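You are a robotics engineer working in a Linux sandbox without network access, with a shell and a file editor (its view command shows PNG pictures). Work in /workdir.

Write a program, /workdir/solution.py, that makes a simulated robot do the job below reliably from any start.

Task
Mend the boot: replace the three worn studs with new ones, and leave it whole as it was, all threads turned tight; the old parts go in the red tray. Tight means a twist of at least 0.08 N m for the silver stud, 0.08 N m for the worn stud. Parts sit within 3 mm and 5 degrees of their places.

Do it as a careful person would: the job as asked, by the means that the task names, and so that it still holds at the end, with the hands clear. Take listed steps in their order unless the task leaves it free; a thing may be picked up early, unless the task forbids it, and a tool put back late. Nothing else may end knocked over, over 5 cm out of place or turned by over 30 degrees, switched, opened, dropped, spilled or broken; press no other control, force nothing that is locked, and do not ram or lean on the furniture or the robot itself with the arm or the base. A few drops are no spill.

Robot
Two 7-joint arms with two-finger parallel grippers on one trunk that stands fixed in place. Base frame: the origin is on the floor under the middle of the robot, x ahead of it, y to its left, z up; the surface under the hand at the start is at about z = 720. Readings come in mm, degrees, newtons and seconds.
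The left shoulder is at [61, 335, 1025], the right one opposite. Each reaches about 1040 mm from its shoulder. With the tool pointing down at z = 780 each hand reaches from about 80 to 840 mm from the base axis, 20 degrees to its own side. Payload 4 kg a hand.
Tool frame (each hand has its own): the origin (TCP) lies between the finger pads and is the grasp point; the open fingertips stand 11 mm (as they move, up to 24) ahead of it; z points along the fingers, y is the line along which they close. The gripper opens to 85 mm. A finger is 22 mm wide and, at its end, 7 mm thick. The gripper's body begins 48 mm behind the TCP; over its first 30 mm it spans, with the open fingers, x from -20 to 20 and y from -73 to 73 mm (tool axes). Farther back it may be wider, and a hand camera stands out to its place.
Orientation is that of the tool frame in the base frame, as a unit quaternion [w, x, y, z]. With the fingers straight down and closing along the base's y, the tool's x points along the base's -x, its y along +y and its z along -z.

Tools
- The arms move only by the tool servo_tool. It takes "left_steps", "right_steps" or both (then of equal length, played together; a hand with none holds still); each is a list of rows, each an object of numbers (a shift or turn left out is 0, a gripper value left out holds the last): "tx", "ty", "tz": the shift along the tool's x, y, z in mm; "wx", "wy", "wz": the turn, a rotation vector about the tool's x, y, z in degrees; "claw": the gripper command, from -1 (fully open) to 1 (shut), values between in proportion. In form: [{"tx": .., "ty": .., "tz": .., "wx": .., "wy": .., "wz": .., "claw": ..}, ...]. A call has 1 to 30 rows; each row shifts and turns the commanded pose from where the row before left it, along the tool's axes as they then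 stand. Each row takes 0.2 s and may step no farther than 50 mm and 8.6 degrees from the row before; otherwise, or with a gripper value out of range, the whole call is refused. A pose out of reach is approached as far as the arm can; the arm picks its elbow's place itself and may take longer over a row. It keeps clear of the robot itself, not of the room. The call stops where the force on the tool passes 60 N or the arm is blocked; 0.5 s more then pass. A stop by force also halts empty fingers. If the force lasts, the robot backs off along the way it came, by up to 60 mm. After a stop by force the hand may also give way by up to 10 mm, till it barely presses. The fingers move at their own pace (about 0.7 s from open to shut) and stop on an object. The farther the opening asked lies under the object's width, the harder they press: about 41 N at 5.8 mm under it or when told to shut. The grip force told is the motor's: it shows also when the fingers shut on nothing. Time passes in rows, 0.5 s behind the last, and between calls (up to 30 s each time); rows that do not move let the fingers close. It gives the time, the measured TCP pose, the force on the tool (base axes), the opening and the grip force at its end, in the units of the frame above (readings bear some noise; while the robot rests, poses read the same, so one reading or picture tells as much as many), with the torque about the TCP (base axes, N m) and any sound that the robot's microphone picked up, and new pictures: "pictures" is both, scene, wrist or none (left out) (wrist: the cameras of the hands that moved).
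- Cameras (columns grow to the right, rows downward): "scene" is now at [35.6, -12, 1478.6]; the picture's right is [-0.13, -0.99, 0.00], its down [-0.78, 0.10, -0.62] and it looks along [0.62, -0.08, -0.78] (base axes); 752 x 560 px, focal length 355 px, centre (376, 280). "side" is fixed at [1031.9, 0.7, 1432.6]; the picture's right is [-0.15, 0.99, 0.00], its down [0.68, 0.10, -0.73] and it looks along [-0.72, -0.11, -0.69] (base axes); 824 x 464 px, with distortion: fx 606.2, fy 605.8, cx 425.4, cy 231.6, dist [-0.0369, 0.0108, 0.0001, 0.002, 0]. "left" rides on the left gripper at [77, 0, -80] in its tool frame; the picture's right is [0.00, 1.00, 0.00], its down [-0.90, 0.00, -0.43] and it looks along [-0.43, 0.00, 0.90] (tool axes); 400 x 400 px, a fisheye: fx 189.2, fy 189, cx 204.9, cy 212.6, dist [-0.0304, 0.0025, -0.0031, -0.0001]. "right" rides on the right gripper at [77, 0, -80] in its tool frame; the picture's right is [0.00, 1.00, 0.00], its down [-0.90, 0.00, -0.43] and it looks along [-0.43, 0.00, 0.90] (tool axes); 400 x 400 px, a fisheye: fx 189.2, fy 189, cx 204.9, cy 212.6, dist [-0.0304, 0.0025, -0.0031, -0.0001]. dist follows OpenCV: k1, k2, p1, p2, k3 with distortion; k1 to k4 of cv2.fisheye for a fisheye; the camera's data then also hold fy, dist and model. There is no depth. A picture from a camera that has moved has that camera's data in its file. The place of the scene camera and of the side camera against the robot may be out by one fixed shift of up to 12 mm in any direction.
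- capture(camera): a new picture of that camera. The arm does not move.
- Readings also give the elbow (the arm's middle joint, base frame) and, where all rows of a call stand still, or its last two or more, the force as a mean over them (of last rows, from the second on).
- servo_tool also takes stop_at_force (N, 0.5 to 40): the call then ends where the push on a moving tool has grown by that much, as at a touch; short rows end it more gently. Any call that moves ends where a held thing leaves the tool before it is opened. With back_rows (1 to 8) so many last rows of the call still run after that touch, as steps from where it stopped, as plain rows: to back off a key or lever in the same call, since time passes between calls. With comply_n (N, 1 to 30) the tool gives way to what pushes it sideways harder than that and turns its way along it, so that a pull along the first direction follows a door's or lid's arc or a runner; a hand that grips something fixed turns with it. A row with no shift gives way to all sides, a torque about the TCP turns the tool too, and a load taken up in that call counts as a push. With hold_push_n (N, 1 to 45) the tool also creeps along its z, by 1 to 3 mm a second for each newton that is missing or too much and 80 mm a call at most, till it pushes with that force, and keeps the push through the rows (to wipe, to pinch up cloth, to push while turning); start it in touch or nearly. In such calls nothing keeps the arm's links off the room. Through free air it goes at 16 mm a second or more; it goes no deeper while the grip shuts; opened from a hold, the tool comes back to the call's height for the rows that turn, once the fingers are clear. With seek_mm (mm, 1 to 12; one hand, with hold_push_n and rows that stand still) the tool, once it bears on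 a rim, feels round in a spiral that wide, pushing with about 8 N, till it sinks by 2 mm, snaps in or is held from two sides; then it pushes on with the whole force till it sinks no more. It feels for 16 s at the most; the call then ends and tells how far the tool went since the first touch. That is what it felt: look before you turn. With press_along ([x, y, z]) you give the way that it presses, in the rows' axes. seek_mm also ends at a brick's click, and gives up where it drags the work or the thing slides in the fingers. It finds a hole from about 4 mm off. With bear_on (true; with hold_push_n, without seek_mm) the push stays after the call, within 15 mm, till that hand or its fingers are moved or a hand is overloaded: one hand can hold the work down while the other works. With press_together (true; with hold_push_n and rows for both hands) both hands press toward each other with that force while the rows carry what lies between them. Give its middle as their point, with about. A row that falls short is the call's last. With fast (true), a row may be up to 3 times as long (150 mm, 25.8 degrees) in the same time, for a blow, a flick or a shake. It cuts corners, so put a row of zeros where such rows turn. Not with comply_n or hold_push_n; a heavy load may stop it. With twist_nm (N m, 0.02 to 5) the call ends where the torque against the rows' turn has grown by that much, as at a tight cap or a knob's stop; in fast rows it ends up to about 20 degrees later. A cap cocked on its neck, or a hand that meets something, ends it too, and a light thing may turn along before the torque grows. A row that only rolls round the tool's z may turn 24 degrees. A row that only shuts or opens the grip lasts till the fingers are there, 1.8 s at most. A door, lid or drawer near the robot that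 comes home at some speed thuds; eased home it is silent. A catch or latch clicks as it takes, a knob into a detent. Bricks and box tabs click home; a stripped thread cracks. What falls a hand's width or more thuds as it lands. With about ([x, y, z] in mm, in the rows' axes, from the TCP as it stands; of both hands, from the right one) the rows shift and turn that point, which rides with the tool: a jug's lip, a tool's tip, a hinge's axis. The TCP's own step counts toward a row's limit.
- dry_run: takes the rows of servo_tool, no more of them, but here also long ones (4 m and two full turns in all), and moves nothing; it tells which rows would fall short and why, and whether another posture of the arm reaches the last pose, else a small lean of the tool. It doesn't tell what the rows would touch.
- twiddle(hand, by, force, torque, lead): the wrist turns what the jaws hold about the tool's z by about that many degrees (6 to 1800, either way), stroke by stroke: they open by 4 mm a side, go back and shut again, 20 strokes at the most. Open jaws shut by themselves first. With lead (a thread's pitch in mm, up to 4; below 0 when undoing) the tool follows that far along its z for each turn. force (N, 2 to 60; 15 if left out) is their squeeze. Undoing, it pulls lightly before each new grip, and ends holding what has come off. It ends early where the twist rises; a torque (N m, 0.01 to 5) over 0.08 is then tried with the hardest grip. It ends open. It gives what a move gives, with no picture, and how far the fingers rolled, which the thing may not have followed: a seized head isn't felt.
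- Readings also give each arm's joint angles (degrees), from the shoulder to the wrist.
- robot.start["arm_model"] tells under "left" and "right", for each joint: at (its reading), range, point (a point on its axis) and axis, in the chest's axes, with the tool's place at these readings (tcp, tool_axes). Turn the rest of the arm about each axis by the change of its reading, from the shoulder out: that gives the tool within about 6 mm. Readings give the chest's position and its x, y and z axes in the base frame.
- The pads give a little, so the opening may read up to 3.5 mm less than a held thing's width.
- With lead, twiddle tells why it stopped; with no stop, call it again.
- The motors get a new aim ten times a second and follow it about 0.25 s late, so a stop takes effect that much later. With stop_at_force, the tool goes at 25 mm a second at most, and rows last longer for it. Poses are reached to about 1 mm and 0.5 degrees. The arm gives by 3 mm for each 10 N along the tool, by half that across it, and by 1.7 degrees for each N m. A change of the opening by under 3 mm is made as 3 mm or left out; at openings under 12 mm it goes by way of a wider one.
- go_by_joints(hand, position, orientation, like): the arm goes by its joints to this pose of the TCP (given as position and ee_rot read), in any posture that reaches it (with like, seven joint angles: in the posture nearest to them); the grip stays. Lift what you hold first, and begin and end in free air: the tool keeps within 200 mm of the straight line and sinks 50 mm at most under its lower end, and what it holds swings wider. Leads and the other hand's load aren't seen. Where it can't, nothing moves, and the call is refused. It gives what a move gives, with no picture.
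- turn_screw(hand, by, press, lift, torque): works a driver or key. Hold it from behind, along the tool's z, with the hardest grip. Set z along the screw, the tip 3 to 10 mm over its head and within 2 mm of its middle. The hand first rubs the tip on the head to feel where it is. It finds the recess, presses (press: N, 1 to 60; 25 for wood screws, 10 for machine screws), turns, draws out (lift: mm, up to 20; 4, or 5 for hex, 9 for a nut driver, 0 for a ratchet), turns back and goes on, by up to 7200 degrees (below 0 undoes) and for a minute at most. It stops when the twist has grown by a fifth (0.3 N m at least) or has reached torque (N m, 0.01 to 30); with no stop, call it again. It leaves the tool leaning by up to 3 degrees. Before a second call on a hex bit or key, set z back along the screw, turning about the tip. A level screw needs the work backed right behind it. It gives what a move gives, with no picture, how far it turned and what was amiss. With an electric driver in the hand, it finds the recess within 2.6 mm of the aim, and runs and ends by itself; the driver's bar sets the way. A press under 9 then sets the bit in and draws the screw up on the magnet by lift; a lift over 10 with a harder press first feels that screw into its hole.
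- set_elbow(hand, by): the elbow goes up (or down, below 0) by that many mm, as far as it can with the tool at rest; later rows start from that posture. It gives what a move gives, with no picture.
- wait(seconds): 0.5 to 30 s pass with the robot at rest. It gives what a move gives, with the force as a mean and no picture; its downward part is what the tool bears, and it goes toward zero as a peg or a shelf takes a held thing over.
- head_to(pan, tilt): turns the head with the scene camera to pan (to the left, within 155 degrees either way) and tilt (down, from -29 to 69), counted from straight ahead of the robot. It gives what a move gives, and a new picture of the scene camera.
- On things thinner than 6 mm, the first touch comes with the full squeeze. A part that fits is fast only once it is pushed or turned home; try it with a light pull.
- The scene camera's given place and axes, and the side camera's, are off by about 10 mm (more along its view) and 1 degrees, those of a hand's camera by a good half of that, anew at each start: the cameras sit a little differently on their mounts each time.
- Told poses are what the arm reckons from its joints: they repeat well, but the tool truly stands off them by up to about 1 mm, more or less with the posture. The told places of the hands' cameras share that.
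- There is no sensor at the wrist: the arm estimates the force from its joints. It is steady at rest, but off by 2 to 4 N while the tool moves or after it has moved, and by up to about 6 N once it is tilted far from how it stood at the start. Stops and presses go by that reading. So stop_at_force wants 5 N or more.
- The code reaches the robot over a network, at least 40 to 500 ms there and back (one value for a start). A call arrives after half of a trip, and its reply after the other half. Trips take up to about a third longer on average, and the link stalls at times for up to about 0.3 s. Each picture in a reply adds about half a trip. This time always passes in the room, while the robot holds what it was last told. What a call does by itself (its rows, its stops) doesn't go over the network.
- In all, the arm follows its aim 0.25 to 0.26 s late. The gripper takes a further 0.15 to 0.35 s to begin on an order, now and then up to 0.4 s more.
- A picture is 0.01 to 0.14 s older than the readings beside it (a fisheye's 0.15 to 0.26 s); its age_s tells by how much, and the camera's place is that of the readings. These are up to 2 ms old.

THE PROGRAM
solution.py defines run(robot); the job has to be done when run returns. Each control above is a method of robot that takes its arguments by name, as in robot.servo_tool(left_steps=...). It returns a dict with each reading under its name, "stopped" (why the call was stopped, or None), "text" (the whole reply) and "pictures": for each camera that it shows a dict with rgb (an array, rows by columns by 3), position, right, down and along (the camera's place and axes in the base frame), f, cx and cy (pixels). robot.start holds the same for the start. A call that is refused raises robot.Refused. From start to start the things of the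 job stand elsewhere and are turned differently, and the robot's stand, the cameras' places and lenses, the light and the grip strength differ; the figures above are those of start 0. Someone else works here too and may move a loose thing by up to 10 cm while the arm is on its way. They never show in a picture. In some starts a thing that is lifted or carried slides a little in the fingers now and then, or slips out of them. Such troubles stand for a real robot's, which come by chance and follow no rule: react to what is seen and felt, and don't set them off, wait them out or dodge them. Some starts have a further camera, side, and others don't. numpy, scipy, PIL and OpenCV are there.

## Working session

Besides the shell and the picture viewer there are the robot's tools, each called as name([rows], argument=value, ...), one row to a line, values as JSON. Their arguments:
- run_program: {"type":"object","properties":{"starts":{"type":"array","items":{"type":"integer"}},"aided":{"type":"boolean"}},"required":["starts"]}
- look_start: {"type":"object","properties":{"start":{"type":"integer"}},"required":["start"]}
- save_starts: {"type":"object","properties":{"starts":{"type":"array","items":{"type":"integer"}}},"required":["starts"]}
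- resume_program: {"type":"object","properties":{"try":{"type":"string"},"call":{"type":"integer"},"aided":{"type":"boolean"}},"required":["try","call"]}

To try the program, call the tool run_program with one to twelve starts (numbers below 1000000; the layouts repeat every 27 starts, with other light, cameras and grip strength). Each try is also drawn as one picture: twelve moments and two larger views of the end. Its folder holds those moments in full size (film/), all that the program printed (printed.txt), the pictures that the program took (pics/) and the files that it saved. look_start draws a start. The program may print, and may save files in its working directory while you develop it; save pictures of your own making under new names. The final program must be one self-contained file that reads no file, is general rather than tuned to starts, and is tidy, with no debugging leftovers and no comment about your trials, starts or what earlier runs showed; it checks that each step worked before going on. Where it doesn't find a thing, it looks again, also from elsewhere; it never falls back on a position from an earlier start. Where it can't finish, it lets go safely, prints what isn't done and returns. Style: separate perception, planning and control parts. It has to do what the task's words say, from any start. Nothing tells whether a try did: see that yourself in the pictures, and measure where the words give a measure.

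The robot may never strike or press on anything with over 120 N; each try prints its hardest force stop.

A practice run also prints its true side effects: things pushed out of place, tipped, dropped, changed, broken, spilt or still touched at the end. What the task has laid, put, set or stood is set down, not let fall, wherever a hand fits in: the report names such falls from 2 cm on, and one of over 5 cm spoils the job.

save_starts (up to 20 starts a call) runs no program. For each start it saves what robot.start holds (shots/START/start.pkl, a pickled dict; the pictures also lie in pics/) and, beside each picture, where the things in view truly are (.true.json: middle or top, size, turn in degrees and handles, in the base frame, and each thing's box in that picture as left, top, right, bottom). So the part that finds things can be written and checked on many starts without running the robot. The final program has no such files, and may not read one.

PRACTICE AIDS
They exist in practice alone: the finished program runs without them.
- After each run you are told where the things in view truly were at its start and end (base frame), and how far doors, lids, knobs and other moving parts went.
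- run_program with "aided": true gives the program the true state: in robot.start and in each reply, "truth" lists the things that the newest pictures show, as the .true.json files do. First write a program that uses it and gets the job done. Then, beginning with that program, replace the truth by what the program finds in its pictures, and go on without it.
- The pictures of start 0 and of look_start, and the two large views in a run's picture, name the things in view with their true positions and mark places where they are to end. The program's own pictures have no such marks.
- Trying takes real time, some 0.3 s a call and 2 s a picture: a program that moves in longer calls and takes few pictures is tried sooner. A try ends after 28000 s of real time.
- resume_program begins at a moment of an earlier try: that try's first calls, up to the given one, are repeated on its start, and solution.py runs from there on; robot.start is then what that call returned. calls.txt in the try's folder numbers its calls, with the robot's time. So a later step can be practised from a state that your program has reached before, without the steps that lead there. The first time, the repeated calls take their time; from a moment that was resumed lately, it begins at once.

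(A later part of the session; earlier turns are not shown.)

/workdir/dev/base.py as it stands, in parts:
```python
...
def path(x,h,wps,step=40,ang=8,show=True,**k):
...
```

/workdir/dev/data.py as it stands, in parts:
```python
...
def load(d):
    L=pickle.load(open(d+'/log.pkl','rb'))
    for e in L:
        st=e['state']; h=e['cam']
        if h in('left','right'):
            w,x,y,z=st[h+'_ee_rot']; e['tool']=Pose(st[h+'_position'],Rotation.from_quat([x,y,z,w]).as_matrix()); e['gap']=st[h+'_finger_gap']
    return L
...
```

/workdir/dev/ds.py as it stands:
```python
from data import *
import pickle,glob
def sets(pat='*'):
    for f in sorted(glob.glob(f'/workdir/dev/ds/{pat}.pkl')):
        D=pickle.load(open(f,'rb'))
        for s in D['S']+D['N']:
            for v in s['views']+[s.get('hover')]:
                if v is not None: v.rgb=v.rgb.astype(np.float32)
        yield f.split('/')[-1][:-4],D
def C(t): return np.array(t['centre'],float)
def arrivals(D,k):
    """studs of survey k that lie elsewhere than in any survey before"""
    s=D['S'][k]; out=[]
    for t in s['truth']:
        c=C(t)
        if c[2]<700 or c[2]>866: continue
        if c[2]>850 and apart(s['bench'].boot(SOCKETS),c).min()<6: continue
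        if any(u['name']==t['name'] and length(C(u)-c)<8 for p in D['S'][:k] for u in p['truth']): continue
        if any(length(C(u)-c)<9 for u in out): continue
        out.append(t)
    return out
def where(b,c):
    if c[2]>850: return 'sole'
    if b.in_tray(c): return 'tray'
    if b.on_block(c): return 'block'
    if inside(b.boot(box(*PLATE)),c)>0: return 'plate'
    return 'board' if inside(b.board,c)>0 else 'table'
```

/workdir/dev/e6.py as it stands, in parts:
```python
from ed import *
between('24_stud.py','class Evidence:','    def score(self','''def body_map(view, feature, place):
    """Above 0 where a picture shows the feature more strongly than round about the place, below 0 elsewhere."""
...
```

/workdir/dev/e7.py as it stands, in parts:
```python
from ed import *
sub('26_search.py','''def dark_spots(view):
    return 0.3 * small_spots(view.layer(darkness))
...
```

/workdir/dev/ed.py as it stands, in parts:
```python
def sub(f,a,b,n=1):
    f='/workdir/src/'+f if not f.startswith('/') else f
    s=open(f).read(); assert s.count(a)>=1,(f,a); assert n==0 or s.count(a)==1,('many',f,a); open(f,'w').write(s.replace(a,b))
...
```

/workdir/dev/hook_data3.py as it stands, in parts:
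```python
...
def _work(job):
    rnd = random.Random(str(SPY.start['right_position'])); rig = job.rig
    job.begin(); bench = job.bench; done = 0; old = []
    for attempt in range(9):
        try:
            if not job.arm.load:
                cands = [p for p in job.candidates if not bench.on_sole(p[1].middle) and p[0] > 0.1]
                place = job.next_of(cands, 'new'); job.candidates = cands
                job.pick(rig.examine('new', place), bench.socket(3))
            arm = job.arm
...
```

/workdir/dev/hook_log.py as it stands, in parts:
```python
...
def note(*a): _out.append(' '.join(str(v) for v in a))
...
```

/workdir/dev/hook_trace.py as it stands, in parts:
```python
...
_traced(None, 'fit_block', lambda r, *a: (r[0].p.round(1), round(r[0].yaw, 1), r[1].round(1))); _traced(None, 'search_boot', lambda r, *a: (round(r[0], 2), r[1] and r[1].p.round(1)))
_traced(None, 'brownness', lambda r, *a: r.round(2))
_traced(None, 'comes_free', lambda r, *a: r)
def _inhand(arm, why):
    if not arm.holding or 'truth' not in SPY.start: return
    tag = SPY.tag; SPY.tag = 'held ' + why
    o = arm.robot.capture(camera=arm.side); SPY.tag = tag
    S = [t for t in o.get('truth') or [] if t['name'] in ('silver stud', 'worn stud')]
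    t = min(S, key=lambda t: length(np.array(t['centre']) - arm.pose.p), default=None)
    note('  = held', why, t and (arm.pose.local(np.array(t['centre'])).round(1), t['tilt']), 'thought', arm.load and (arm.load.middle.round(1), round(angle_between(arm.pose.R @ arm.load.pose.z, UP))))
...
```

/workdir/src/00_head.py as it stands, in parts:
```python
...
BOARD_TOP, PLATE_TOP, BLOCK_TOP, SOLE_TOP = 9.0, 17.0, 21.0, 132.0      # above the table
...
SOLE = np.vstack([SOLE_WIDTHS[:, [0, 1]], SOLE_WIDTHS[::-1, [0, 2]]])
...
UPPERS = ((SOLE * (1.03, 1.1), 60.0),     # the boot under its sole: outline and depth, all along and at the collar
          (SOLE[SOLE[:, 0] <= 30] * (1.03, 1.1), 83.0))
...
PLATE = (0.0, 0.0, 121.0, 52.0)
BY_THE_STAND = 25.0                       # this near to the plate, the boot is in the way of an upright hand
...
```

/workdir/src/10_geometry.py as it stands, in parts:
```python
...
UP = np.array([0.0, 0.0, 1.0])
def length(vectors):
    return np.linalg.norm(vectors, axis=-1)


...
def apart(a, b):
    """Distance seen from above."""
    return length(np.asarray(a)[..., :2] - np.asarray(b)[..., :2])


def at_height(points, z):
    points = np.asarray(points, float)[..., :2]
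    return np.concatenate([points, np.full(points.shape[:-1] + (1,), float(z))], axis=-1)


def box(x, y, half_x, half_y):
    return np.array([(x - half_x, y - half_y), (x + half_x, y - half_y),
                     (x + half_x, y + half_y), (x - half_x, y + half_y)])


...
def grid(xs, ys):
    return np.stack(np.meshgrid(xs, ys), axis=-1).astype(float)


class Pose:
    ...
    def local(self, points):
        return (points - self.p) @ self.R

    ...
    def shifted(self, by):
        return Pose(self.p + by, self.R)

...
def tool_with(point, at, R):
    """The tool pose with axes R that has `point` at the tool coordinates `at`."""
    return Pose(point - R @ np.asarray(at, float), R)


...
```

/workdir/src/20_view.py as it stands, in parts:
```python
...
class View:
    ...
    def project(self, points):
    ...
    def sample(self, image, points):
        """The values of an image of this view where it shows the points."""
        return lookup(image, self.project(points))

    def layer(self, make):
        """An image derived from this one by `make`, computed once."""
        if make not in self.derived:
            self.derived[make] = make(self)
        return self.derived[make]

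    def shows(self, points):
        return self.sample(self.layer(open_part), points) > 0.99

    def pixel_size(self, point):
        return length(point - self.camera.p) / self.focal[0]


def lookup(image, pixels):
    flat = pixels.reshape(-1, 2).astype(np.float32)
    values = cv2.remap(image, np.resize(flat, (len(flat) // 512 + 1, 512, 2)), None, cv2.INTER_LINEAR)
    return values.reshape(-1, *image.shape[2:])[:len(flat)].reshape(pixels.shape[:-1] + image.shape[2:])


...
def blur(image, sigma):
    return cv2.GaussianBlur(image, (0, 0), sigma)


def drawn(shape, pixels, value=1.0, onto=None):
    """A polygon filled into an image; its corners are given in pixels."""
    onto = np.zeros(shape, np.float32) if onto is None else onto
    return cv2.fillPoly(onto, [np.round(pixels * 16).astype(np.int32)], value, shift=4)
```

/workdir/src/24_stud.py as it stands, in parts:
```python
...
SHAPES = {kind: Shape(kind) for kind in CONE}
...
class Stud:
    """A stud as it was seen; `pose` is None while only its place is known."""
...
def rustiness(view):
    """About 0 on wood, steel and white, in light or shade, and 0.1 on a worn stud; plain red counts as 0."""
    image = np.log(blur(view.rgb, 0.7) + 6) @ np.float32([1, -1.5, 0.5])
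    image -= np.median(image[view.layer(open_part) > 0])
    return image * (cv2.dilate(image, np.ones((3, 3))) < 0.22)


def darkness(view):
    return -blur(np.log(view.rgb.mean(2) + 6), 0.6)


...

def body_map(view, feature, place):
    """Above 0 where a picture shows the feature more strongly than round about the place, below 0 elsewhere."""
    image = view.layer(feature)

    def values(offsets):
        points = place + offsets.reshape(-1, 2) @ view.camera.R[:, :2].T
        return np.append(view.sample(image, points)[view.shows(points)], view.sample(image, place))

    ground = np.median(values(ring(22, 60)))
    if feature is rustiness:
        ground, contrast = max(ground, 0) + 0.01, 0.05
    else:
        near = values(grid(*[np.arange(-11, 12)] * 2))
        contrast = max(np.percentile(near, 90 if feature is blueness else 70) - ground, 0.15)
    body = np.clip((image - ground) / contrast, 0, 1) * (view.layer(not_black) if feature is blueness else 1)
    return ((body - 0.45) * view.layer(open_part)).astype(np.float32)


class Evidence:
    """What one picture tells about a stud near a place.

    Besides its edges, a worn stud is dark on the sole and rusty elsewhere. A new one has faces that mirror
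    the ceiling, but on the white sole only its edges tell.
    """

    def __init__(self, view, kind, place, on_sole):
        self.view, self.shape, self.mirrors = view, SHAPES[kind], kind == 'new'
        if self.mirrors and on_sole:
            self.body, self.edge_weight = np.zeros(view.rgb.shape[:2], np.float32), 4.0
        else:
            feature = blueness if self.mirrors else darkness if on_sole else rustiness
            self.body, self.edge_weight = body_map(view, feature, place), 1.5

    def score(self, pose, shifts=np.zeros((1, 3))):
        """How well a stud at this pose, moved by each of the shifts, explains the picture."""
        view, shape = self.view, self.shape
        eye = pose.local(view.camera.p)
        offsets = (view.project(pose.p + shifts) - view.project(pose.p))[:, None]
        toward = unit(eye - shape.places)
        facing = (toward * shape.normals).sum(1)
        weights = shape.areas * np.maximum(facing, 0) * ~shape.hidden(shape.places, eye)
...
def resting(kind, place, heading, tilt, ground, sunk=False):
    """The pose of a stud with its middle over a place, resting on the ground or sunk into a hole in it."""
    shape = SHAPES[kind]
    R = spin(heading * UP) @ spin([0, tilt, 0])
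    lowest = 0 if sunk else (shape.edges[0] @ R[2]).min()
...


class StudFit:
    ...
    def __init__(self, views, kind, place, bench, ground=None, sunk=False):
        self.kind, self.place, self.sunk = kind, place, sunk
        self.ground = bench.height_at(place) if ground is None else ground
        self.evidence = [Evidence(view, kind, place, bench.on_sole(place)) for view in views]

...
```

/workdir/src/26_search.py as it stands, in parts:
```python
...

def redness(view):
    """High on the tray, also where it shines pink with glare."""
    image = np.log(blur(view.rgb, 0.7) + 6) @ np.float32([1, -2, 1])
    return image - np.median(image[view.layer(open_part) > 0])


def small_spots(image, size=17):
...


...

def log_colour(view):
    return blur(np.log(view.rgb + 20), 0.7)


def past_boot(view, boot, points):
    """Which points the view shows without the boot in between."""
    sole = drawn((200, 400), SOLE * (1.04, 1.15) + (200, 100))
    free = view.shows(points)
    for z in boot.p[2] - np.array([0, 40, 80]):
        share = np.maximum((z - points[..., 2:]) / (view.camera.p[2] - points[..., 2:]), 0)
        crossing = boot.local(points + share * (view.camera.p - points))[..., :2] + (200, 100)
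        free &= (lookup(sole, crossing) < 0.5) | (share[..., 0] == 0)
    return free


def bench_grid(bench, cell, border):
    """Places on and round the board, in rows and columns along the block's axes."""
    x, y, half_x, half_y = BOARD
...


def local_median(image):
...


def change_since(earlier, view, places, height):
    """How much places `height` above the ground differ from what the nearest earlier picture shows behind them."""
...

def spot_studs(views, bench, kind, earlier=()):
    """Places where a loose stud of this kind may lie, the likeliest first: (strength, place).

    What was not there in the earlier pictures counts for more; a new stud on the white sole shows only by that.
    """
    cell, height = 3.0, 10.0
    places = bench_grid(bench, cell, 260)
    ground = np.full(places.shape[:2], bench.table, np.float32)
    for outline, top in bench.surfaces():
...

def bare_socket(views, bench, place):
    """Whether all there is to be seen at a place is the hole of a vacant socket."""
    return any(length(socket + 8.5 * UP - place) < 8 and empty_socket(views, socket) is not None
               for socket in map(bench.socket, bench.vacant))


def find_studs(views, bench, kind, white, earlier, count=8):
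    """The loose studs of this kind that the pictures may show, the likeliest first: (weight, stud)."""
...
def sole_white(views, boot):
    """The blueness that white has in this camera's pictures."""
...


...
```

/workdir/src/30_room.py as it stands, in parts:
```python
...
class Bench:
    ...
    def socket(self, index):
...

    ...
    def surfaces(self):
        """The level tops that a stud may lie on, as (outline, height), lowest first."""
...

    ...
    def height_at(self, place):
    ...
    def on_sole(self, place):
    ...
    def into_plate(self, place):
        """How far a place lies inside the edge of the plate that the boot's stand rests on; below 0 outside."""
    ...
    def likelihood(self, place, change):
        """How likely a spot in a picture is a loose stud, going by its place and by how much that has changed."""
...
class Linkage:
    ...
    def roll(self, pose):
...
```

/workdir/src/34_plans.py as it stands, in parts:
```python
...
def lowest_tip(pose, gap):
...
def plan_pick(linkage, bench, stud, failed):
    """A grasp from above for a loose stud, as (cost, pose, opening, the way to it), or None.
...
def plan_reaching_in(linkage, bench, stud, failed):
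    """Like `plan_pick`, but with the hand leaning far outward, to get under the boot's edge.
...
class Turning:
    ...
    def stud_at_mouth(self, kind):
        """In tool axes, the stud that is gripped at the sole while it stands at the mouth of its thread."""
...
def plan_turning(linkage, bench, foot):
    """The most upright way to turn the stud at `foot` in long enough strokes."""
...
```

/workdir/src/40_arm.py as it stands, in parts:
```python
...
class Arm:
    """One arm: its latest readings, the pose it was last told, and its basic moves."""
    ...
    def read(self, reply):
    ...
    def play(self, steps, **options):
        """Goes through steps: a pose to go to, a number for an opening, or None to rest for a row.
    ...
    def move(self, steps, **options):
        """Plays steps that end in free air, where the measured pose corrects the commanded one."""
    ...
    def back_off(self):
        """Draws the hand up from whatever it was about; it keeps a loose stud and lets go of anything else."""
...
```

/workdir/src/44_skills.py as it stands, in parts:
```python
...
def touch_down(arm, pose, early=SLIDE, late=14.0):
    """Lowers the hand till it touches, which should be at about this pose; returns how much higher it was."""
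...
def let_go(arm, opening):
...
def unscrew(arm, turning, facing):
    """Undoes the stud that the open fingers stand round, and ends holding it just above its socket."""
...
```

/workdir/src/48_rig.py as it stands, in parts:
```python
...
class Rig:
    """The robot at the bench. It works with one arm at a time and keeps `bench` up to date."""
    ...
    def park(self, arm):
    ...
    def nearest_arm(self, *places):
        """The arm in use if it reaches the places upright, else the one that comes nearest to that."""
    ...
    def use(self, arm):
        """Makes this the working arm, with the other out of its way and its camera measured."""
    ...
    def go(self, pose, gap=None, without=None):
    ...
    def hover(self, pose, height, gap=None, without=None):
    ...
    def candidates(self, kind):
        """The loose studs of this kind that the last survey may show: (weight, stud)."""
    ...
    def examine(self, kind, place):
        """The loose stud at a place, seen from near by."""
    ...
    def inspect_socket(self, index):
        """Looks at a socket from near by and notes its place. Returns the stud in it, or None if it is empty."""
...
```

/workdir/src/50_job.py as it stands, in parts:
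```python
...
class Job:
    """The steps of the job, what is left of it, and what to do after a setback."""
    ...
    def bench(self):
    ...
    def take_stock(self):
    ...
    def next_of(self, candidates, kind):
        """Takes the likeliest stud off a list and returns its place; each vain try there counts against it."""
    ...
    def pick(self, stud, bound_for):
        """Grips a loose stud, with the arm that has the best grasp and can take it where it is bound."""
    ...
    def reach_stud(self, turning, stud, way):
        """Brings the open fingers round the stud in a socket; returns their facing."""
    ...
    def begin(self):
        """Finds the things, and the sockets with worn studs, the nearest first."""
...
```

```bash
cd /workdir && cat > /tmp/e.py <<'E'
import sys; sys.path.insert(0,'/workdir/dev')
from ed import sub
sub('24_stud.py','''def darkness(view):''','''def warmth(view):
    """Any stud is less blue than the plate under the boot."""
    return -view.layer(blueness)


def darkness(view):''')
sub('24_stud.py','''def body_map(view, feature, place):
    """Above 0 where a picture shows the feature more strongly than round about the place, below 0 elsewhere."""
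    image = view.layer(feature)

    def values(offsets):
        points = place + offsets.reshape(-1, 2) @ view.camera.R[:, :2].T
        return np.append(view.sample(image, points)[view.shows(points)], view.sample(image, place))
''','''def body_map(view, feature, place, part):
    """In a part of a picture: above 0 where the feature is stronger than round about the place, else below 0."""
    image, part = view.layer(feature), part * view.layer(open_part)

    def values(offsets):
        points = place + offsets.reshape(-1, 2) @ view.camera.R[:, :2].T
        return np.append(view.sample(image, points)[view.sample(part, points) > 0.99], view.sample(image, place))
''')
sub('24_stud.py','''    return ((body - 0.45) * view.layer(open_part)).astype(np.float32)''','''    return ((body - 0.45) * part).astype(np.float32)''')
sub('24_stud.py','''    the ceiling, but on the white sole only its edges tell.
    """

    def __init__(self, view, kind, place, on_sole):
        self.view, self.shape, self.mirrors = view, SHAPES[kind], kind == 'new'
        if self.mirrors and on_sole:
            self.body, self.edge_weight = np.zeros(view.rgb.shape[:2], np.float32), 4.0
        else:
            feature = blueness if self.mirrors else darkness if on_sole else rustiness
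            self.body, self.edge_weight = body_map(view, feature, place), 1.5
''','''    the ceiling, but on the white sole only its edges tell. Against the blue plate both look warm.
    """

    def __init__(self, view, kind, place, bench):
        self.view, self.shape = view, SHAPES[kind]
        self.mirrors = kind == 'new' and bench.into_plate(place) < 0
        self.body, self.edge_weight = np.zeros(view.rgb.shape[:2], np.float32), 4.0
        if self.mirrors and bench.on_sole(place):
            return
        elsewhere = 1.0
        if bench.into_plate(place) > -BY_THE_STAND:
            plate = plate_part(view, bench)
            self.body += body_map(view, warmth, place, cv2.erode(plate, np.ones((3, 3))))
            elsewhere = 1 - cv2.dilate(plate, np.ones((3, 3)))
        feature = darkness if bench.on_sole(place) else blueness if kind == 'new' else rustiness
        self.body, self.edge_weight = self.body + body_map(view, feature, place, elsewhere), 1.5
''')
sub('24_stud.py','''class Evidence:''','''def plate_part(view, bench):
    """1 where a picture shows the plate under the boot."""
    corners = bench.boot(box(*PLATE))
    outline = np.vstack([np.linspace(a, b, 20) for a, b in zip(corners, np.roll(corners, 1, axis=0))])
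    part = None
    for top in np.linspace(BOARD_TOP, PLATE_TOP, 3):
        part = drawn(view.rgb.shape[:2], view.project(at_height(outline, bench.table + top)), onto=part)
    return part


class Evidence:''')
sub('24_stud.py','Evidence(view, kind, place, bench.on_sole(place))','Evidence(view, kind, place, bench)')

sub('26_search.py','''def log_colour(view):''','''def warm_spots(view):
    return small_spots(view.layer(warmth))


def log_colour(view):''')
sub('26_search.py','''    sole = drawn((200, 400), SOLE * (1.04, 1.15) + (200, 100))
    free = view.shows(points)
    for z in boot.p[2] - np.array([0, 40, 80]):
        share = np.maximum((z - points[..., 2:]) / (view.camera.p[2] - points[..., 2:]), 0)
        crossing = boot.local(points + share * (view.camera.p - points))[..., :2] + (200, 100)
        free &= (lookup(sole, crossing) < 0.5) | (share[..., 0] == 0)
    return free
''','''    free = view.shows(points)
    (whole, depth), (collar, collar_depth) = UPPERS
    for outline, below in ((whole, 0), (whole, 0.7 * depth), (collar, collar_depth)):
        share = np.maximum((boot.p[2] - below - points[..., 2:]) / (view.camera.p[2] - points[..., 2:]), 0)
        crossing = boot.local(points + share * (view.camera.p - points))[..., :2] + (200, 100)
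        free &= (lookup(drawn((200, 400), outline * (1, 1.05) + (200, 100)), crossing) < 0.5) | (share[..., 0] == 0)
    return free
''')
import re
s=open('/workdir/src/26_search.py').read()
a=s.index('def spot_studs'); b=s.index('def bare_socket')
s=s[:a]+'''def spots_among(places, views, bench, make, earlier):
    """The places of a grid where the image made by `make` has a spot: (strength, place).

    What was not there in the earlier pictures counts for more; a new stud on the white sole shows only by that.
    """
    weights = [past_boot(view, bench.boot, places) * (1.6 / view.pixel_size(places)).clip(max=1.2) ** 4
               for view in views]

    def mean(measure):
        total = sum(weight * measure(view) for view, weight in zip(views, weights))
        return (total / (sum(weights) + 0.25)).astype(np.float32)

    strength = mean(lambda view: view.sample(view.layer(make), places))
    changed = np.zeros_like(strength)
    if earlier:
        changed = blur(mean(lambda view: change_since(earlier, view, places, SPOT_HEIGHT)), 1.5)
        changed = np.maximum(changed - 3 * local_median(changed), 0)
    if make is grey_spots:
        strength = np.where(places[..., 2] < bench.boot.p[2], strength, 0.2 * changed)
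    strength += 0.06 * changed
    peaks = (strength == ndimage.maximum_filter(strength, 7)) & (strength > 0.04)
    return [(value * bench.likelihood(place, change), place - 1.5 * UP)
            for value, change, place in zip(strength[peaks], changed[peaks], places[peaks])]


def spot_studs(views, bench, kind, earlier=()):
    """Places where a loose stud of this kind may lie, the likeliest first: (strength, place)."""
    cell = 3.0
    places = bench_grid(bench, cell, 260)
    ground = np.full(places.shape[:2], bench.table, np.float32)
    for outline, top in bench.surfaces():
        drawn(None, (bench.block.local(outline) - bench.block.local(places[0, 0]))[:, :2] / cell, top, ground)
    places[..., 2] = ground + SPOT_HEIGHT
    found = spots_among(places, views, bench, grey_spots if kind == 'new' else rusty_spots, earlier)
    found = [spot for spot in found if bench.into_plate(spot[1]) < 0]
    if earlier:
        plate = bench.boot(grid(*[np.arange(1 - half, half, cell) for half in PLATE[2:]]))
        found += spots_among(at_height(plate, bench.table + PLATE_TOP + SPOT_HEIGHT), views, bench, warm_spots, earlier)
    return sorted(found, key=lambda spot: -spot[0])


'''+s[b:]
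s=s.replace('''def redness(view):''','''SPOT_HEIGHT = 10.0      # above its ground, where a lying stud shows best


def redness(view):''',1)
open('/workdir/src/26_search.py','w').write(s)
E
python3 /tmp/e.py && cat > dev/hook_foot.py <<'E'
# ---- dev only (aided): lays a stud by or under the boot, then sees whether it is found and fetched
import random, copy
class _Over(BaseException): pass
REC = []
def _pack(v):
    d = dict(v.__dict__); d['rgb'] = v.rgb.astype(np.uint8); d['derived'] = {}
    return {k: (('P', x.p, x.R) if isinstance(x, Pose) else x) for k, x in d.items()}
def _pb(b): return dict(table=b.table, boot=(b.boot.p, b.boot.R), block=(b.block.p, b.block.R), tray=b.tray and (b.tray.p, b.tray.R), vacant=list(b.vacant))
def _true(kind, near, last=12):
    T = [t for e in SPY.log[-last:] for t in e['truth'] or [] if t['name'] == {'new': 'silver stud', 'worn': 'worn stud'}[kind] and t['centre'][2] < 800]
    return min(T[::-1], key=lambda t: apart(t['centre'], near) // 5, default=None)
_lr = Rig.look_round
def _look_round(s, *a, **k): v = _lr(s, *a, **k); s.last_views = v; return v
Rig.look_round = _look_round
_lk = Arm.look
def _look(s): s.last_view = _lk(s); return s.last_view
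Arm.look = _look
def _work(s):
    s.begin(); rig = s.rig; bench = s.bench
    r = random.Random(str(SPY.start['right_position'])); kind = 'worn' if r.random() < 0.4 else 'new'
    first = [_pack(v) for v in rig.first_views]
    for trial in range(5):
        try:
            if not s.arm.load:
                if kind == 'worn':
                    index = [i for i, st in s.sockets.items() if st == 'worn'][0]
                    rig.use(rig.nearest_arm(bench.socket(index) + 10 * UP, bench.block.p)); stud = rig.inspect_socket(index)
                    turning = plan_turning(s.arm.linkage, bench, bench.socket(index))
                    unscrew(s.arm, turning, s.reach_stud(turning, stud, 1)); s.arm.load = turning.stud_at_mouth('worn'); s.note(index, 'open')
                else:
                    place = s.next_of([p for p in s.candidates if bench.into_plate(p[1].middle) < -25], 'new')
                    rig.use(rig.nearest_arm(place, bench.block.p)); s.pick(rig.examine('new', place), bench.block.p)
            arm = s.arm; plan = None
            for _ in range(25):
                at = bench.boot((r.uniform(-110, 115), r.uniform(-68, -62) if r.random() < 0.5 else r.uniform(-44, -24))); at[2] = 740
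                if any(apart(at, rec['true']['centre']) < 45 for rec in REC if not rec.get('ok') and rec['true']): continue
                ground = bench.height_at(at)
                plan = plan_reaching_in(arm.linkage, bench, Stud.at(kind, resting(kind, at, r.uniform(0, 360), 91, ground)), [])
                if plan: break
            if plan:
                _, pose, opening, way = plan; rig.go(way[0]); arm.move(way[1:] + [None])
                goal = tool_with(at, arm.load.middle, pose.R)
                goal = goal.shifted((ground + r.choice((1.5, 2, 5)) - min(lowest_tip(goal, 30), (goal * arm.load.pose)(SHAPES[kind].edges[0])[:, 2].min())) * UP)
                arm.play(arm.line(goal.shifted(3 * UP), 4) + [goal], stop_at_force=10); arm.move([arm.gap + 10, None])
                arm.move([arm.aim.shifted(4 * UP), *way[::-1], None])
            else:
                at = bench.boot((r.uniform(-100, 105), -67)); at[2] = 740
                plan = plan_pick(arm.linkage, bench, Stud.at(kind, resting(kind, at, r.uniform(0, 360), 91, 729)), [])
                goal = tool_with(at, arm.load.middle, plan[1].R)
                rig.hover(goal, 25); touch_down(arm, goal); let_go(arm, arm.gap + 6)
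            s.rig.park(arm); s.take_stock()
            t = _true(kind, at); c = np.array(t['centre'], float)
            rec = dict(kind=kind, true=t, bench=_pb(bench), first=first, views=[_pack(v) for v in rig.views], white=rig.white, near=[], truth=[u for e in SPY.log[-9:] for u in e['truth'] or [] if 'stud' in u['name'] and 'centre' in u]); REC.append(rec)
            cands = [p for p in (s.candidates if kind == 'new' else rig.candidates('worn'))]
            rank = [i for i, p in enumerate(cands) if length(p[1].middle - c) < 12]
            line = f"{kind} {bench.boot.local(c).round()[:2]} t{t['tilt']} rank{rank[:1]}"
            place = cands[rank[0]][1].middle if rank else c
            for attempt in range(2):
                rig.attempt = attempt
                try:
                    rig.use(rig.nearest_arm(place, bench.block.p)); rig.last_views = []
                    try: stud = rig.examine(kind, place)
                    finally:
                        t = _true(kind, place, 3) or t
                        rec['near'].append(dict(views=[_pack(v) for v in rig.last_views], white=s.arm.white, true=t, place=place))
                    line += f" v{len(rig.last_views)} e{length(stud.middle - t['centre']):.1f} t{stud.tilt:.0f} s{stud.score:.1f}"
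                    try: s.pick(stud, bench.block.p)
                    finally: rec['near'][-1]['hover'] = _pack(s.arm.last_view)
                    rec['ok'] = True; line += f' OK {s.arm.side[0]}'; break
                except Trouble as e:
                    line += f' [{str(e)[:28]}]'; s.arm.back_off(); t2 = _true(kind, place, 1)
                    if t2: place = np.array(t2['centre'], float)
            rig.attempt = 0; s.failed_grasps = []; print(line)
        except Exception as e:
            print('hook:', repr(e)[:80]); s.arm.back_off()
    pickle.dump(REC, open('foot.pkl', 'wb')); s.sockets = {0: 'done'}; SPY.log.clear()
Job.work = _work
E
sed -i "s/^_traced(None, 'brownness'/_traced(None, 'plan_reaching_in', lambda r, *a: r and (round(r[0], 1), _po(r[1]), round(r[2])))\n&/" dev/hook_trace.py
./build.sh dev/hook_log.py dev/hook_trace.py dev/hook_foot.py; cd dev; python3 - <<'E'
from ds import *
import time
for name,D in sets('021*'):
    S=D['S']
    for k in range(1,len(S)):
        b=S[k]['bench']
        for t in arrivals(D,k):
            c=C(t); l=b.boot.local(c)
            if abs(l[1])<56 and l[2]<-50 and abs(l[0])<125:
                kind='worn' if 'worn' in t['name'] else 'new'; t0=time.time()
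                F=find_studs(S[k]['views'],b,kind,S[k]['white'],S[0]['views'][:9])
                print(name,kind,l.round(),[(round(float(w),2),round(float(length(s.middle-c))),round(float(s.score),1)) for w,s in F],round(time.time()-t0))
E
```

```text
Traceback (most recent call last):
  File "<stdin>", line 11, in <module>
KeyError: 'white'
```

```bash
cd /workdir/dev; cat > t_plate.py <<'E'
from ds import *
import time
for name,D in sets('021*'):
    S=D['S']
    for k in range(1,len(S)):
        b=S[k]['bench']
        for t in arrivals(D,k):
            c=C(t); l=b.boot.local(c)
            if abs(l[1])<66 and l[2]<-50 and abs(l[0])<125:
                kind='worn' if 'worn' in t['name'] else 'new'; t0=time.time()
                V=S[k]['views']; F=find_studs(V,b,kind,sole_white(V,b.boot),S[0]['views'][:9])
                print(name,kind,l.round(),[(round(float(w),2),round(float(length(s.middle-c))),round(float(s.score),1)) for w,s in F],round(time.time()-t0))
E
python3 t_plate.py
```

```text
021_start25 worn [  36.  -61. -112.] [(0.39, 3, 1.7), (0.03, 176, 0.0), (0.03, 176, 0.0), (0.02, 349, 0.0), (0.02, 339, 0.0), (0.02, 355, 0.0), (0.02, 342, 0.0), (0.02, 231, 0.0)] 11
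021_start28 worn [  38.   64. -115.] [(0.39, 3, 1.1), (0.02, 291, 0.0), (0.02, 332, 0.0), (0.02, 334, 0.0), (0.02, 338, 0.0), (0.02, 129, 0.0), (0.02, 341, 0.0), (0.02, 149, 0.0)] 10
021_start28 new [  38.  -63. -113.] [(0.31, 1, 1.2), (0.26, 106, 1.0), (0.23, 195, 1.0), (0.03, 196, 0.0), (0.02, 128, 0.0), (0.02, 142, 0.0), (0.02, 169, 0.0), (0.02, 205, 0.0)] 9
021_start37 new [  98.  -22. -101.] [(0.25, 177, 1.0), (0.19, 134, 0.9), (0.02, 173, 0.0), (0.01, 166, 0.0), (0.01, 193, 0.0), (0.01, 382, 0.0), (0.01, 143, 0.0), (0.01, 223, 0.0)] 11
021_start45 worn [ -75.  -65. -115.] [(0.32, 2, 1.6), (0.02, 254, 0.0), (0.02, 168, 0.0), (0.02, 248, 0.0), (0.02, 232, 0.0), (0.02, 275, 0.0), (0.02, 219, 0.0), (0.01, 189, 0.0)] 11
021_start45 worn [ -83.  -43. -101.] [(0.3, 36, 1.5), (0.05, 6, 0.0), (0.03, 229, 0.0), (0.02, 201, 0.0), (0.02, 39, 0.0), (0.02, 218, 0.0), (0.01, 200, 0.0), (0.01, 214, 0.0)] 10
021_start61 new [-87. -40. -99.] [(0.26, 312, 1.1), (0.24, 4, 2.1), (0.21, 358, 1.2), (0.11, 163, 0.0), (0.01, 281, 0.0), (0.01, 242, 0.0), (0.01, 322, 0.0), (0.01, 355, 0.0)] 10
021_start83 worn [ -96.  -61. -115.] [(0.26, 1, 1.4), (0.12, 75, 0.7), (0.03, 59, 0.0), (0.03, 180, 0.0), (0.03, 166, 0.0), (0.03, 227, 0.0), (0.03, 192, 0.0), (0.02, 220, 0.0)] 12
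```

run_program(starts=[0,2,4,7,15,19,22,25,3,34,49,6], aided=true)

```text
start 0: the program ran to its end; ended at 928 s after 282 calls; force stops 0; side effects: none; picture: runs/032_start0/film.png
truly, at the start (base frame, mm): silver stud middle [590.0, -254.0, 737.0], turned 157.0 degrees; silver stud middle [686.0, 93.0, 858.0], turned -90.0 degrees; silver stud middle [634.0, -50.0, 858.0], turned -90.0 degrees; silver stud middle [575.0, -180.0, 737.0], turned 28.0 degrees; silver stud middle [482.0, -22.0, 737.0], turned 119.0 degrees; silver stud middle [693.0, -107.0, 858.0], turned -90.0 degrees; worn stud middle [644.0, 93.0, 856.0], turned -90.0 degrees; worn stud middle [693.0, -50.0, 856.0], turned -90.0 degrees; worn stud middle [641.0, -107.0, 856.0], turned -90.0 degrees; stud tray top [528.0, 79.0, 733.0], turned -21.0 degrees; red tray middle [528.0, 79.0, 740.0], turned -21.0 degrees; blue football boot middle [665.0, -15.0, 790.0], turned -90.0 degrees; stud changing board middle [615.0, -15.0, 730.0], turned -90.0 degrees; new rubber outsole middle [620.0, 320.0, 731.0], turned -180.0 degrees
truly, at the end (base frame, mm): silver stud middle [590.0, -254.0, 737.0], turned 157.0 degrees; silver stud middle [686.0, 93.0, 858.0], turned -90.0 degrees; silver stud middle [634.0, -50.0, 858.0], turned -90.0 degrees; silver stud middle [633.0, 71.0, 753.0], turned 172.0 degrees; silver stud middle [517.0, -139.0, 749.0], turned 125.0 degrees; silver stud middle [693.0, -107.0, 858.0], turned -90.0 degrees; worn stud middle [644.0, 93.0, 856.0], turned -90.0 degrees; worn stud middle [693.0, -50.0, 856.0], turned -90.0 degrees; worn stud middle [641.0, -107.0, 856.0], turned -90.0 degrees; stud tray top [528.0, 79.0, 733.0], turned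 -21.0 degrees; lasted black shoe middle [515.0, 590.0, 786.0], turned -90.0 degrees; soling cradle middle [515.0, 590.0, 754.0], turned -90.0 degrees; new rubber outsole middle [620.0, 320.0, 731.0], turned -180.0 degrees
new [ -9. -60.] t92 rank[0] v3 e2.2 t88 s1.3 OK r
new [ 95. -62.] t91 rank[0] v3 e1.6 t90 s1.4 OK r
new [-13. -63.] t91 rank[0] v3 e1.2 t91 s1.4 OK r
new [-86. -32.] t35 rank[0] v3 e3.6 t32 s2.0 [there is no room to grip the] v2 e2.7 t33 s1.9 [there is no room to grip the]
new [ -7. -66.] t35 rank[1] v3 e1.6 t32 s1.6 OK r

start 2: the simulator could not run this start; take another

start 4: the simulator could not run this start; take another

start 7: the program ran to its end; ended at 1013 s after 294 calls; force stops 0; side effects: none; picture: runs/032_start7/film.png
truly, at the start (base frame, mm): silver stud middle [737.0, -336.0, 737.0], turned 177.0 degrees; silver stud middle [736.0, -7.0, 858.0], turned -90.0 degrees; silver stud middle [684.0, -150.0, 858.0], turned -90.0 degrees; silver stud middle [648.0, -386.0, 728.0], turned 178.0 degrees; silver stud middle [485.0, -248.0, 730.0], turned 176.0 degrees; silver stud middle [743.0, -207.0, 858.0], turned -90.0 degrees; worn stud middle [694.0, -7.0, 856.0], turned -90.0 degrees; worn stud middle [743.0, -150.0, 856.0], turned -90.0 degrees; worn stud middle [691.0, -207.0, 856.0], turned -90.0 degrees; stud tray top [565.0, 55.0, 733.0], turned -90.0 degrees
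truly, at the end (base frame, mm): silver stud middle [737.0, -335.0, 737.0], turned 177.0 degrees; silver stud middle [736.0, -6.0, 858.0], turned -90.0 degrees; silver stud middle [685.0, -149.0, 858.0], turned -90.0 degrees; silver stud middle [648.0, -386.0, 728.0], turned 178.0 degrees; silver stud middle [485.0, -248.0, 730.0], turned 176.0 degrees; silver stud middle [744.0, -206.0, 858.0], turned -90.0 degrees; worn stud middle [694.0, -6.0, 856.0], turned -90.0 degrees; worn stud middle [744.0, -149.0, 856.0], turned -90.0 degrees; worn stud middle [560.0, -236.0, 749.0], turned 0.0 degrees; stud tray top [565.0, 55.0, 733.0], turned -90.0 degrees; lasted black shoe middle [565.0, 490.0, 786.0], turned -90.0 degrees; soling cradle middle [565.0, 490.0, 754.0], turned -90.0 degrees; brown leather quarter middle [710.0, 703.0, 721.0], turned 90.0 degrees
worn [-88. -84.] t180 rank[0] v3 e0.9 t180 s2.0 OK r
worn [ 11. -61.] t135 rank[0] v3 e2.8 t35 s1.7 OK r
worn [ 84. -34.] t180 rank[0] v3 e7.2 t0 s2.1 OK r
worn [-24. -40.] t180 rank[0] v3 e4.7 t33 s1.9 OK r
worn [-51. -68.] t180 rank[0] v3 e0.5 t180 s2.0 OK r

start 15: the simulator could not run this start; take another

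start 19: the program ran to its end; ended at 1131 s after 328 calls; force stops 0; side effects: none; picture: runs/032_start19/film.png
truly, at the start (base frame, mm): silver stud middle [564.0, -182.0, 738.0], turned 94.0 degrees; silver stud middle [686.0, -7.0, 858.0], turned -90.0 degrees; silver stud middle [634.0, -150.0, 858.0], turned -90.0 degrees; silver stud middle [757.0, -107.0, 737.0], turned 32.0 degrees; silver stud middle [527.0, -105.0, 737.0], turned 131.0 degrees; silver stud middle [693.0, -207.0, 858.0], turned -90.0 degrees; worn stud middle [644.0, -7.0, 856.0], turned -90.0 degrees; worn stud middle [693.0, -150.0, 856.0], turned -90.0 degrees; worn stud middle [641.0, -207.0, 856.0], turned -90.0 degrees; stud tray top [515.0, 55.0, 733.0], turned -90.0 degrees; blue football boot middle [665.0, -115.0, 790.0], turned -90.0 degrees; stud changing board middle [615.0, -115.0, 730.0], turned -90.0 degrees; red tray middle [515.0, 55.0, 740.0], turned -90.0 degrees
truly, at the end (base frame, mm): silver stud middle [564.0, -183.0, 737.0], turned 93.0 degrees; silver stud middle [687.0, -7.0, 858.0], turned -90.0 degrees; silver stud middle [635.0, -150.0, 858.0], turned -90.0 degrees; silver stud middle [758.0, -107.0, 737.0], turned 32.0 degrees; silver stud middle [527.0, -105.0, 737.0], turned 131.0 degrees; silver stud middle [695.0, -207.0, 858.0], turned -90.0 degrees; worn stud middle [645.0, -7.0, 856.0], turned -90.0 degrees; worn stud middle [596.0, -223.0, 737.0], turned -46.0 degrees; worn stud middle [634.0, -14.0, 752.0], turned -90.0 degrees; stud tray top [516.0, 55.0, 733.0], turned -90.0 degrees; lasted black shoe middle [515.0, 490.0, 786.0], turned -90.0 degrees; soling cradle middle [515.0, 490.0, 754.0], turned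 -90.0 degrees; brown leather quarter middle [660.0, 703.0, 721.0], turned 90.0 degrees; black shoe upper middle [772.0, 630.0, 756.0], turned 128.0 degrees
worn [  3. -85.] t180 rank[0] v3 e1.2 t180 s2.0 OK r
worn [ 63. -63.] t129 rank[0] v3 e2.7 t35 s1.8 OK r
worn [-100.  -33.] t180 rank[0] v3 e5.5 t33 s2.0 [the fingers met something on] v3 e6.0 t33 s2.0 [the fingers met something on]
worn [  2. -85.] t180 rank[1] v3 e1.8 t180 s2.0 OK r
worn [108. -72.] t91 rank[1] [the worn stud is not where i] [the worn stud is not where i]

start 22: the program ran to its end; ended at 552 s after 192 calls; force stops 0; side effects: none; picture: runs/032_start22/film.png
truly, at the start (base frame, mm): silver stud middle [594.0, -29.0, 737.0], turned 113.0 degrees; silver stud middle [686.0, -107.0, 858.0], turned -90.0 degrees; silver stud middle [634.0, -250.0, 858.0], turned -90.0 degrees; silver stud middle [712.0, -397.0, 737.0], turned -126.0 degrees; silver stud middle [754.0, -344.0, 737.0], turned -157.0 degrees; silver stud middle [693.0, -307.0, 858.0], turned -90.0 degrees; worn stud middle [644.0, -107.0, 856.0], turned -90.0 degrees; worn stud middle [693.0, -250.0, 856.0], turned -90.0 degrees; worn stud middle [641.0, -307.0, 856.0], turned -90.0 degrees; stud tray top [512.0, -174.0, 733.0], turned 122.0 degrees; blue football boot middle [665.0, -215.0, 790.0], turned -90.0 degrees; red tray middle [512.0, -174.0, 740.0], turned 122.0 degrees; stud changing board middle [615.0, -215.0, 730.0], turned -90.0 degrees
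truly, at the end (base frame, mm): silver stud middle [572.0, -322.0, 737.0], turned -92.0 degrees; silver stud middle [687.0, -107.0, 858.0], turned -90.0 degrees; silver stud middle [635.0, -250.0, 858.0], turned -90.0 degrees; silver stud middle [631.0, -394.0, 737.0], turned 178.0 degrees; silver stud middle [754.0, -345.0, 737.0], turned -157.0 degrees; silver stud middle [694.0, -307.0, 858.0], turned -90.0 degrees; worn stud middle [645.0, -107.0, 856.0], turned -90.0 degrees; worn stud middle [694.0, -250.0, 856.0], turned -90.0 degrees; worn stud middle [642.0, -307.0, 856.0], turned -90.0 degrees; stud tray top [509.0, -172.0, 733.0], turned 122.0 degrees; lasted black shoe middle [515.0, 390.0, 786.0], turned -90.0 degrees; soling cradle middle [515.0, 390.0, 754.0], turned -90.0 degrees; brown leather quarter middle [660.0, 603.0, 721.0], turned 90.0 degrees; black shoe upper middle [772.0, 530.0, 756.0], turned 128.0 degrees; grey leather offcut middle [736.0, 639.0, 721.0], turned 90.0 degrees; blue football boot middle [666.0, -215.0, 790.0], turned -90.0 degrees
new [-76. -40.] t35 rank[0] v2 e6.4 t180 s2.1 OK r
new [ 11. -64.] t82 rank[0] v3 e3.7 t0 s1.2 OK r
new [ -9. -65.] t114 rank[] v3 e7.0 t41 s1.1 OK r
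hook: AttributeError("'NoneType' object has no attribute 'middle'")
hook: Trouble('the new stud is not where it was seen')

start 25: the program did not end by itself; ended at 302 s after 123 calls; force stops 0; side effects: none; picture: runs/032_start25/film.png
truly, at the start (base frame, mm): silver stud middle [598.0, -190.0, 737.0], turned 47.0 degrees; silver stud middle [686.0, 143.0, 858.0], turned -90.0 degrees; silver stud middle [634.0, 0.0, 858.0], turned -90.0 degrees; silver stud middle [568.0, 53.0, 737.0], turned 171.0 degrees; silver stud middle [507.0, -214.0, 738.0], turned 44.0 degrees; silver stud middle [693.0, -57.0, 858.0], turned -90.0 degrees; worn stud middle [644.0, 143.0, 856.0], turned -90.0 degrees; worn stud middle [693.0, 0.0, 856.0], turned -90.0 degrees; worn stud middle [641.0, -57.0, 856.0], turned -90.0 degrees; stud tray top [515.0, 205.0, 733.0], turned -90.0 degrees; red tray middle [515.0, 205.0, 740.0], turned -90.0 degrees; blue football boot middle [665.0, 35.0, 790.0], turned -90.0 degrees; stud changing board middle [615.0, 35.0, 730.0], turned -90.0 degrees
truly, at the end (base frame, mm): silver stud middle [598.0, -190.0, 737.0], turned 47.0 degrees; silver stud middle [686.0, 143.0, 858.0], turned -90.0 degrees; silver stud middle [634.0, 0.0, 858.0], turned -90.0 degrees; silver stud middle [625.0, -50.0, 753.0], turned -155.0 degrees; silver stud middle [507.0, -214.0, 738.0], turned 44.0 degrees; silver stud middle [693.0, -57.0, 858.0], turned -90.0 degrees; worn stud middle [644.0, 143.0, 856.0], turned -90.0 degrees; worn stud middle [693.0, 0.0, 856.0], turned -90.0 degrees; worn stud middle [641.0, -57.0, 856.0], turned -90.0 degrees; stud tray top [515.0, 205.0, 733.0], turned -90.0 degrees; stud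 changing board middle [615.0, 35.0, 730.0], turned -90.0 degrees; blue football boot middle [665.0, 35.0, 790.0], turned -90.0 degrees; red tray middle [515.0, 205.0, 740.0], turned -90.0 degrees; lasted black shoe middle [515.0, 640.0, 786.0], turned -90.0 degrees; soling cradle middle [515.0, 640.0, 754.0], turned -90.0 degrees; new rubber outsole middle [620.0, 370.0, 731.0], turned -180.0 degrees
new [ 60. -66.] t35 rank[0] v3 e0.8 t33 s1.5 OK r

start 3: the program ran to its end; ended at 878 s after 240 calls; force stops 0; side effects: none; picture: runs/032_start3/film.png
truly, at the start (base frame, mm): silver stud middle [454.0, -349.0, 728.0], turned 174.0 degrees; silver stud middle [564.0, -543.0, 858.0], turned 90.0 degrees; silver stud middle [616.0, -400.0, 858.0], turned 90.0 degrees; silver stud middle [644.0, -186.0, 737.0], turned 161.0 degrees; silver stud middle [706.0, -372.0, 737.0], turned 71.0 degrees; silver stud middle [557.0, -343.0, 858.0], turned 90.0 degrees; worn stud middle [606.0, -543.0, 856.0], turned 90.0 degrees; worn stud middle [557.0, -400.0, 856.0], turned 90.0 degrees; worn stud middle [609.0, -343.0, 856.0], turned 90.0 degrees; stud tray top [728.0, -461.0, 733.0], turned 36.0 degrees; blue football boot middle [585.0, -435.0, 790.0], turned 90.0 degrees; new rubber outsole middle [630.0, -770.0, 731.0], turned 0.0 degrees; order sheet middle [330.0, -840.0, 720.0], its own corners [[231.0, -777.0, 720.0], [220.0, -881.0, 720.0], [429.0, -903.0, 720.0], [440.0, -799.0, 721.0]], 100% lying open; stud changing board middle [635.0, -435.0, 730.0], turned 90.0 degrees
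truly, at the end (base frame, mm): silver stud middle [454.0, -349.0, 728.0], turned 174.0 degrees; silver stud middle [564.0, -543.0, 858.0], turned 90.0 degrees; silver stud middle [616.0, -400.0, 858.0], turned 90.0 degrees; silver stud middle [644.0, -186.0, 737.0], turned 161.0 degrees; silver stud middle [654.0, -558.0, 737.0], turned 177.0 degrees; silver stud middle [557.0, -343.0, 858.0], turned 90.0 degrees; worn stud middle [606.0, -543.0, 856.0], turned 90.0 degrees; worn stud middle [557.0, -400.0, 856.0], turned 90.0 degrees; worn stud middle [609.0, -343.0, 856.0], turned 90.0 degrees; stud tray top [728.0, -461.0, 733.0], turned 36.0 degrees; blue football boot middle [585.0, -435.0, 790.0], turned 90.0 degrees; stud changing board middle [635.0, -435.0, 730.0], turned 90.0 degrees; red tray middle [728.0, -461.0, 740.0], turned 36.0 degrees; new rubber outsole middle [630.0, -770.0, 731.0], turned 0.0 degrees
hook: Trouble('the hand touched something too early')
new [ 13. -64.] t91 rank[1] v3 e1.6 t90 s1.3 [the stud slipped out of the ] v3 e1.6 t88 s1.3 OK r
new [ 41. -67.] t91 rank[0] v3 e1.8 t91 s1.4 OK r
new [ 35. -66.] t91 rank[0] v3 e1.3 t90 s1.4 OK r
new [-100.  -69.] t91 rank[0] v3 e1.4 t91 s1.5 [the fingers shut to 0 mm, wh] [the new stud is not where it]

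start 34: the program ran to its end; ended at 774 s after 232 calls; force stops 0; side effects: none; picture: runs/032_start34/film.png
truly, at the start (base frame, mm): silver stud middle [737.0, -336.0, 737.0], turned 177.0 degrees; silver stud middle [736.0, -7.0, 858.0], turned -90.0 degrees; silver stud middle [684.0, -150.0, 858.0], turned -90.0 degrees; silver stud middle [648.0, -386.0, 728.0], turned 178.0 degrees; silver stud middle [485.0, -248.0, 730.0], turned 176.0 degrees; silver stud middle [743.0, -207.0, 858.0], turned -90.0 degrees; worn stud middle [694.0, -7.0, 856.0], turned -90.0 degrees; worn stud middle [743.0, -150.0, 856.0], turned -90.0 degrees; worn stud middle [691.0, -207.0, 856.0], turned -90.0 degrees; stud tray top [565.0, 55.0, 733.0], turned -90.0 degrees; red tray middle [565.0, 55.0, 740.0], turned -90.0 degrees; new rubber outsole middle [670.0, 220.0, 731.0], turned -180.0 degrees; blue football boot middle [715.0, -115.0, 790.0], turned -90.0 degrees
truly, at the end (base frame, mm): silver stud middle [681.0, -304.0, 737.0], turned 151.0 degrees; silver stud middle [736.0, -7.0, 858.0], turned -90.0 degrees; silver stud middle [684.0, -150.0, 858.0], turned -90.0 degrees; silver stud middle [648.0, -386.0, 728.0], turned 178.0 degrees; silver stud middle [683.0, -39.0, 751.0], turned -17.0 degrees; silver stud middle [743.0, -207.0, 858.0], turned -90.0 degrees; worn stud middle [694.0, -7.0, 856.0], turned -90.0 degrees; worn stud middle [743.0, -150.0, 856.0], turned -90.0 degrees; worn stud middle [691.0, -207.0, 856.0], turned -90.0 degrees; stud tray top [565.0, 55.0, 733.0], turned -90.0 degrees; lasted black shoe middle [565.0, 490.0, 786.0], turned -90.0 degrees; soling cradle middle [565.0, 490.0, 754.0], turned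 -90.0 degrees; brown leather quarter middle [710.0, 703.0, 721.0], turned 90.0 degrees
hook: Trouble('the new stud is not where it was seen')
new [-67. -36.] t111 rank[0] v3 e4.2 t40 s1.7 OK r
new [-36. -60.] t97 rank[0] v3 e2.2 t94 s1.4 OK r
new [ 92. -30.] t91 rank[0] v3 e3.6 t0 s1.9 OK r
new [-76. -31.] t91 rank[0] v2 e7.5 t88 s2.0 [there is no room to grip the] v3 e5.3 t86 s2.1 [there is no room to grip the]

start 49: the program ran to its end; ended at 1047 s after 288 calls; force stops 0; side effects: none; picture: runs/032_start49/film.png
truly, at the start (base frame, mm): silver stud middle [594.0, -29.0, 737.0], turned 113.0 degrees; silver stud middle [686.0, -107.0, 858.0], turned -90.0 degrees; silver stud middle [634.0, -250.0, 858.0], turned -90.0 degrees; silver stud middle [712.0, -397.0, 737.0], turned -126.0 degrees; silver stud middle [754.0, -344.0, 737.0], turned -157.0 degrees; silver stud middle [693.0, -307.0, 858.0], turned -90.0 degrees; worn stud middle [644.0, -107.0, 856.0], turned -90.0 degrees; worn stud middle [693.0, -250.0, 856.0], turned -90.0 degrees; worn stud middle [641.0, -307.0, 856.0], turned -90.0 degrees; stud tray top [512.0, -174.0, 733.0], turned 122.0 degrees; new rubber outsole middle [620.0, 120.0, 731.0], turned -180.0 degrees; blue football boot middle [665.0, -215.0, 790.0], turned -90.0 degrees; red tray middle [512.0, -174.0, 740.0], turned 122.0 degrees; lasted black shoe middle [515.0, 390.0, 786.0], turned -90.0 degrees
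truly, at the end (base frame, mm): silver stud middle [594.0, -29.0, 737.0], turned 113.0 degrees; silver stud middle [686.0, -107.0, 858.0], turned -90.0 degrees; silver stud middle [634.0, -250.0, 858.0], turned -90.0 degrees; silver stud middle [631.0, -166.0, 753.0], turned -141.0 degrees; silver stud middle [514.0, -337.0, 751.0], turned 164.0 degrees; silver stud middle [693.0, -307.0, 858.0], turned -90.0 degrees; worn stud middle [644.0, -107.0, 856.0], turned -90.0 degrees; worn stud middle [693.0, -250.0, 856.0], turned -90.0 degrees; worn stud middle [641.0, -307.0, 856.0], turned -90.0 degrees; stud tray top [511.0, -172.0, 733.0], turned 122.0 degrees; lasted black shoe middle [515.0, 390.0, 786.0], turned -90.0 degrees; soling cradle middle [515.0, 390.0, 754.0], turned -90.0 degrees; brown leather quarter middle [660.0, 603.0, 721.0], turned 90.0 degrees; black shoe upper middle [772.0, 530.0, 756.0], turned 128.0 degrees; grey leather offcut middle [736.0, 639.0, 721.0], turned 90.0 degrees; blue football boot middle [665.0, -215.0, 790.0], turned -90.0 degrees
new [-24. -69.] t35 rank[0] v3 e0.7 t33 s1.6 OK r
new [-50. -34.] t35 rank[2] v3 e4.0 t31 s1.5 [there is no room to grip the] v3 e6.7 t35 s1.5 [there is no room to grip the]
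new [ 82. -64.] t91 rank[0] v3 e0.7 t89 s1.6 OK r
new [ 22. -69.] t91 rank[0] v3 e1.3 t90 s1.7 OK r
new [ 60. -41.] t111 rank[0] v3 e4.3 t180 s1.9 OK r

start 6: the simulator could not run this start; take another
```

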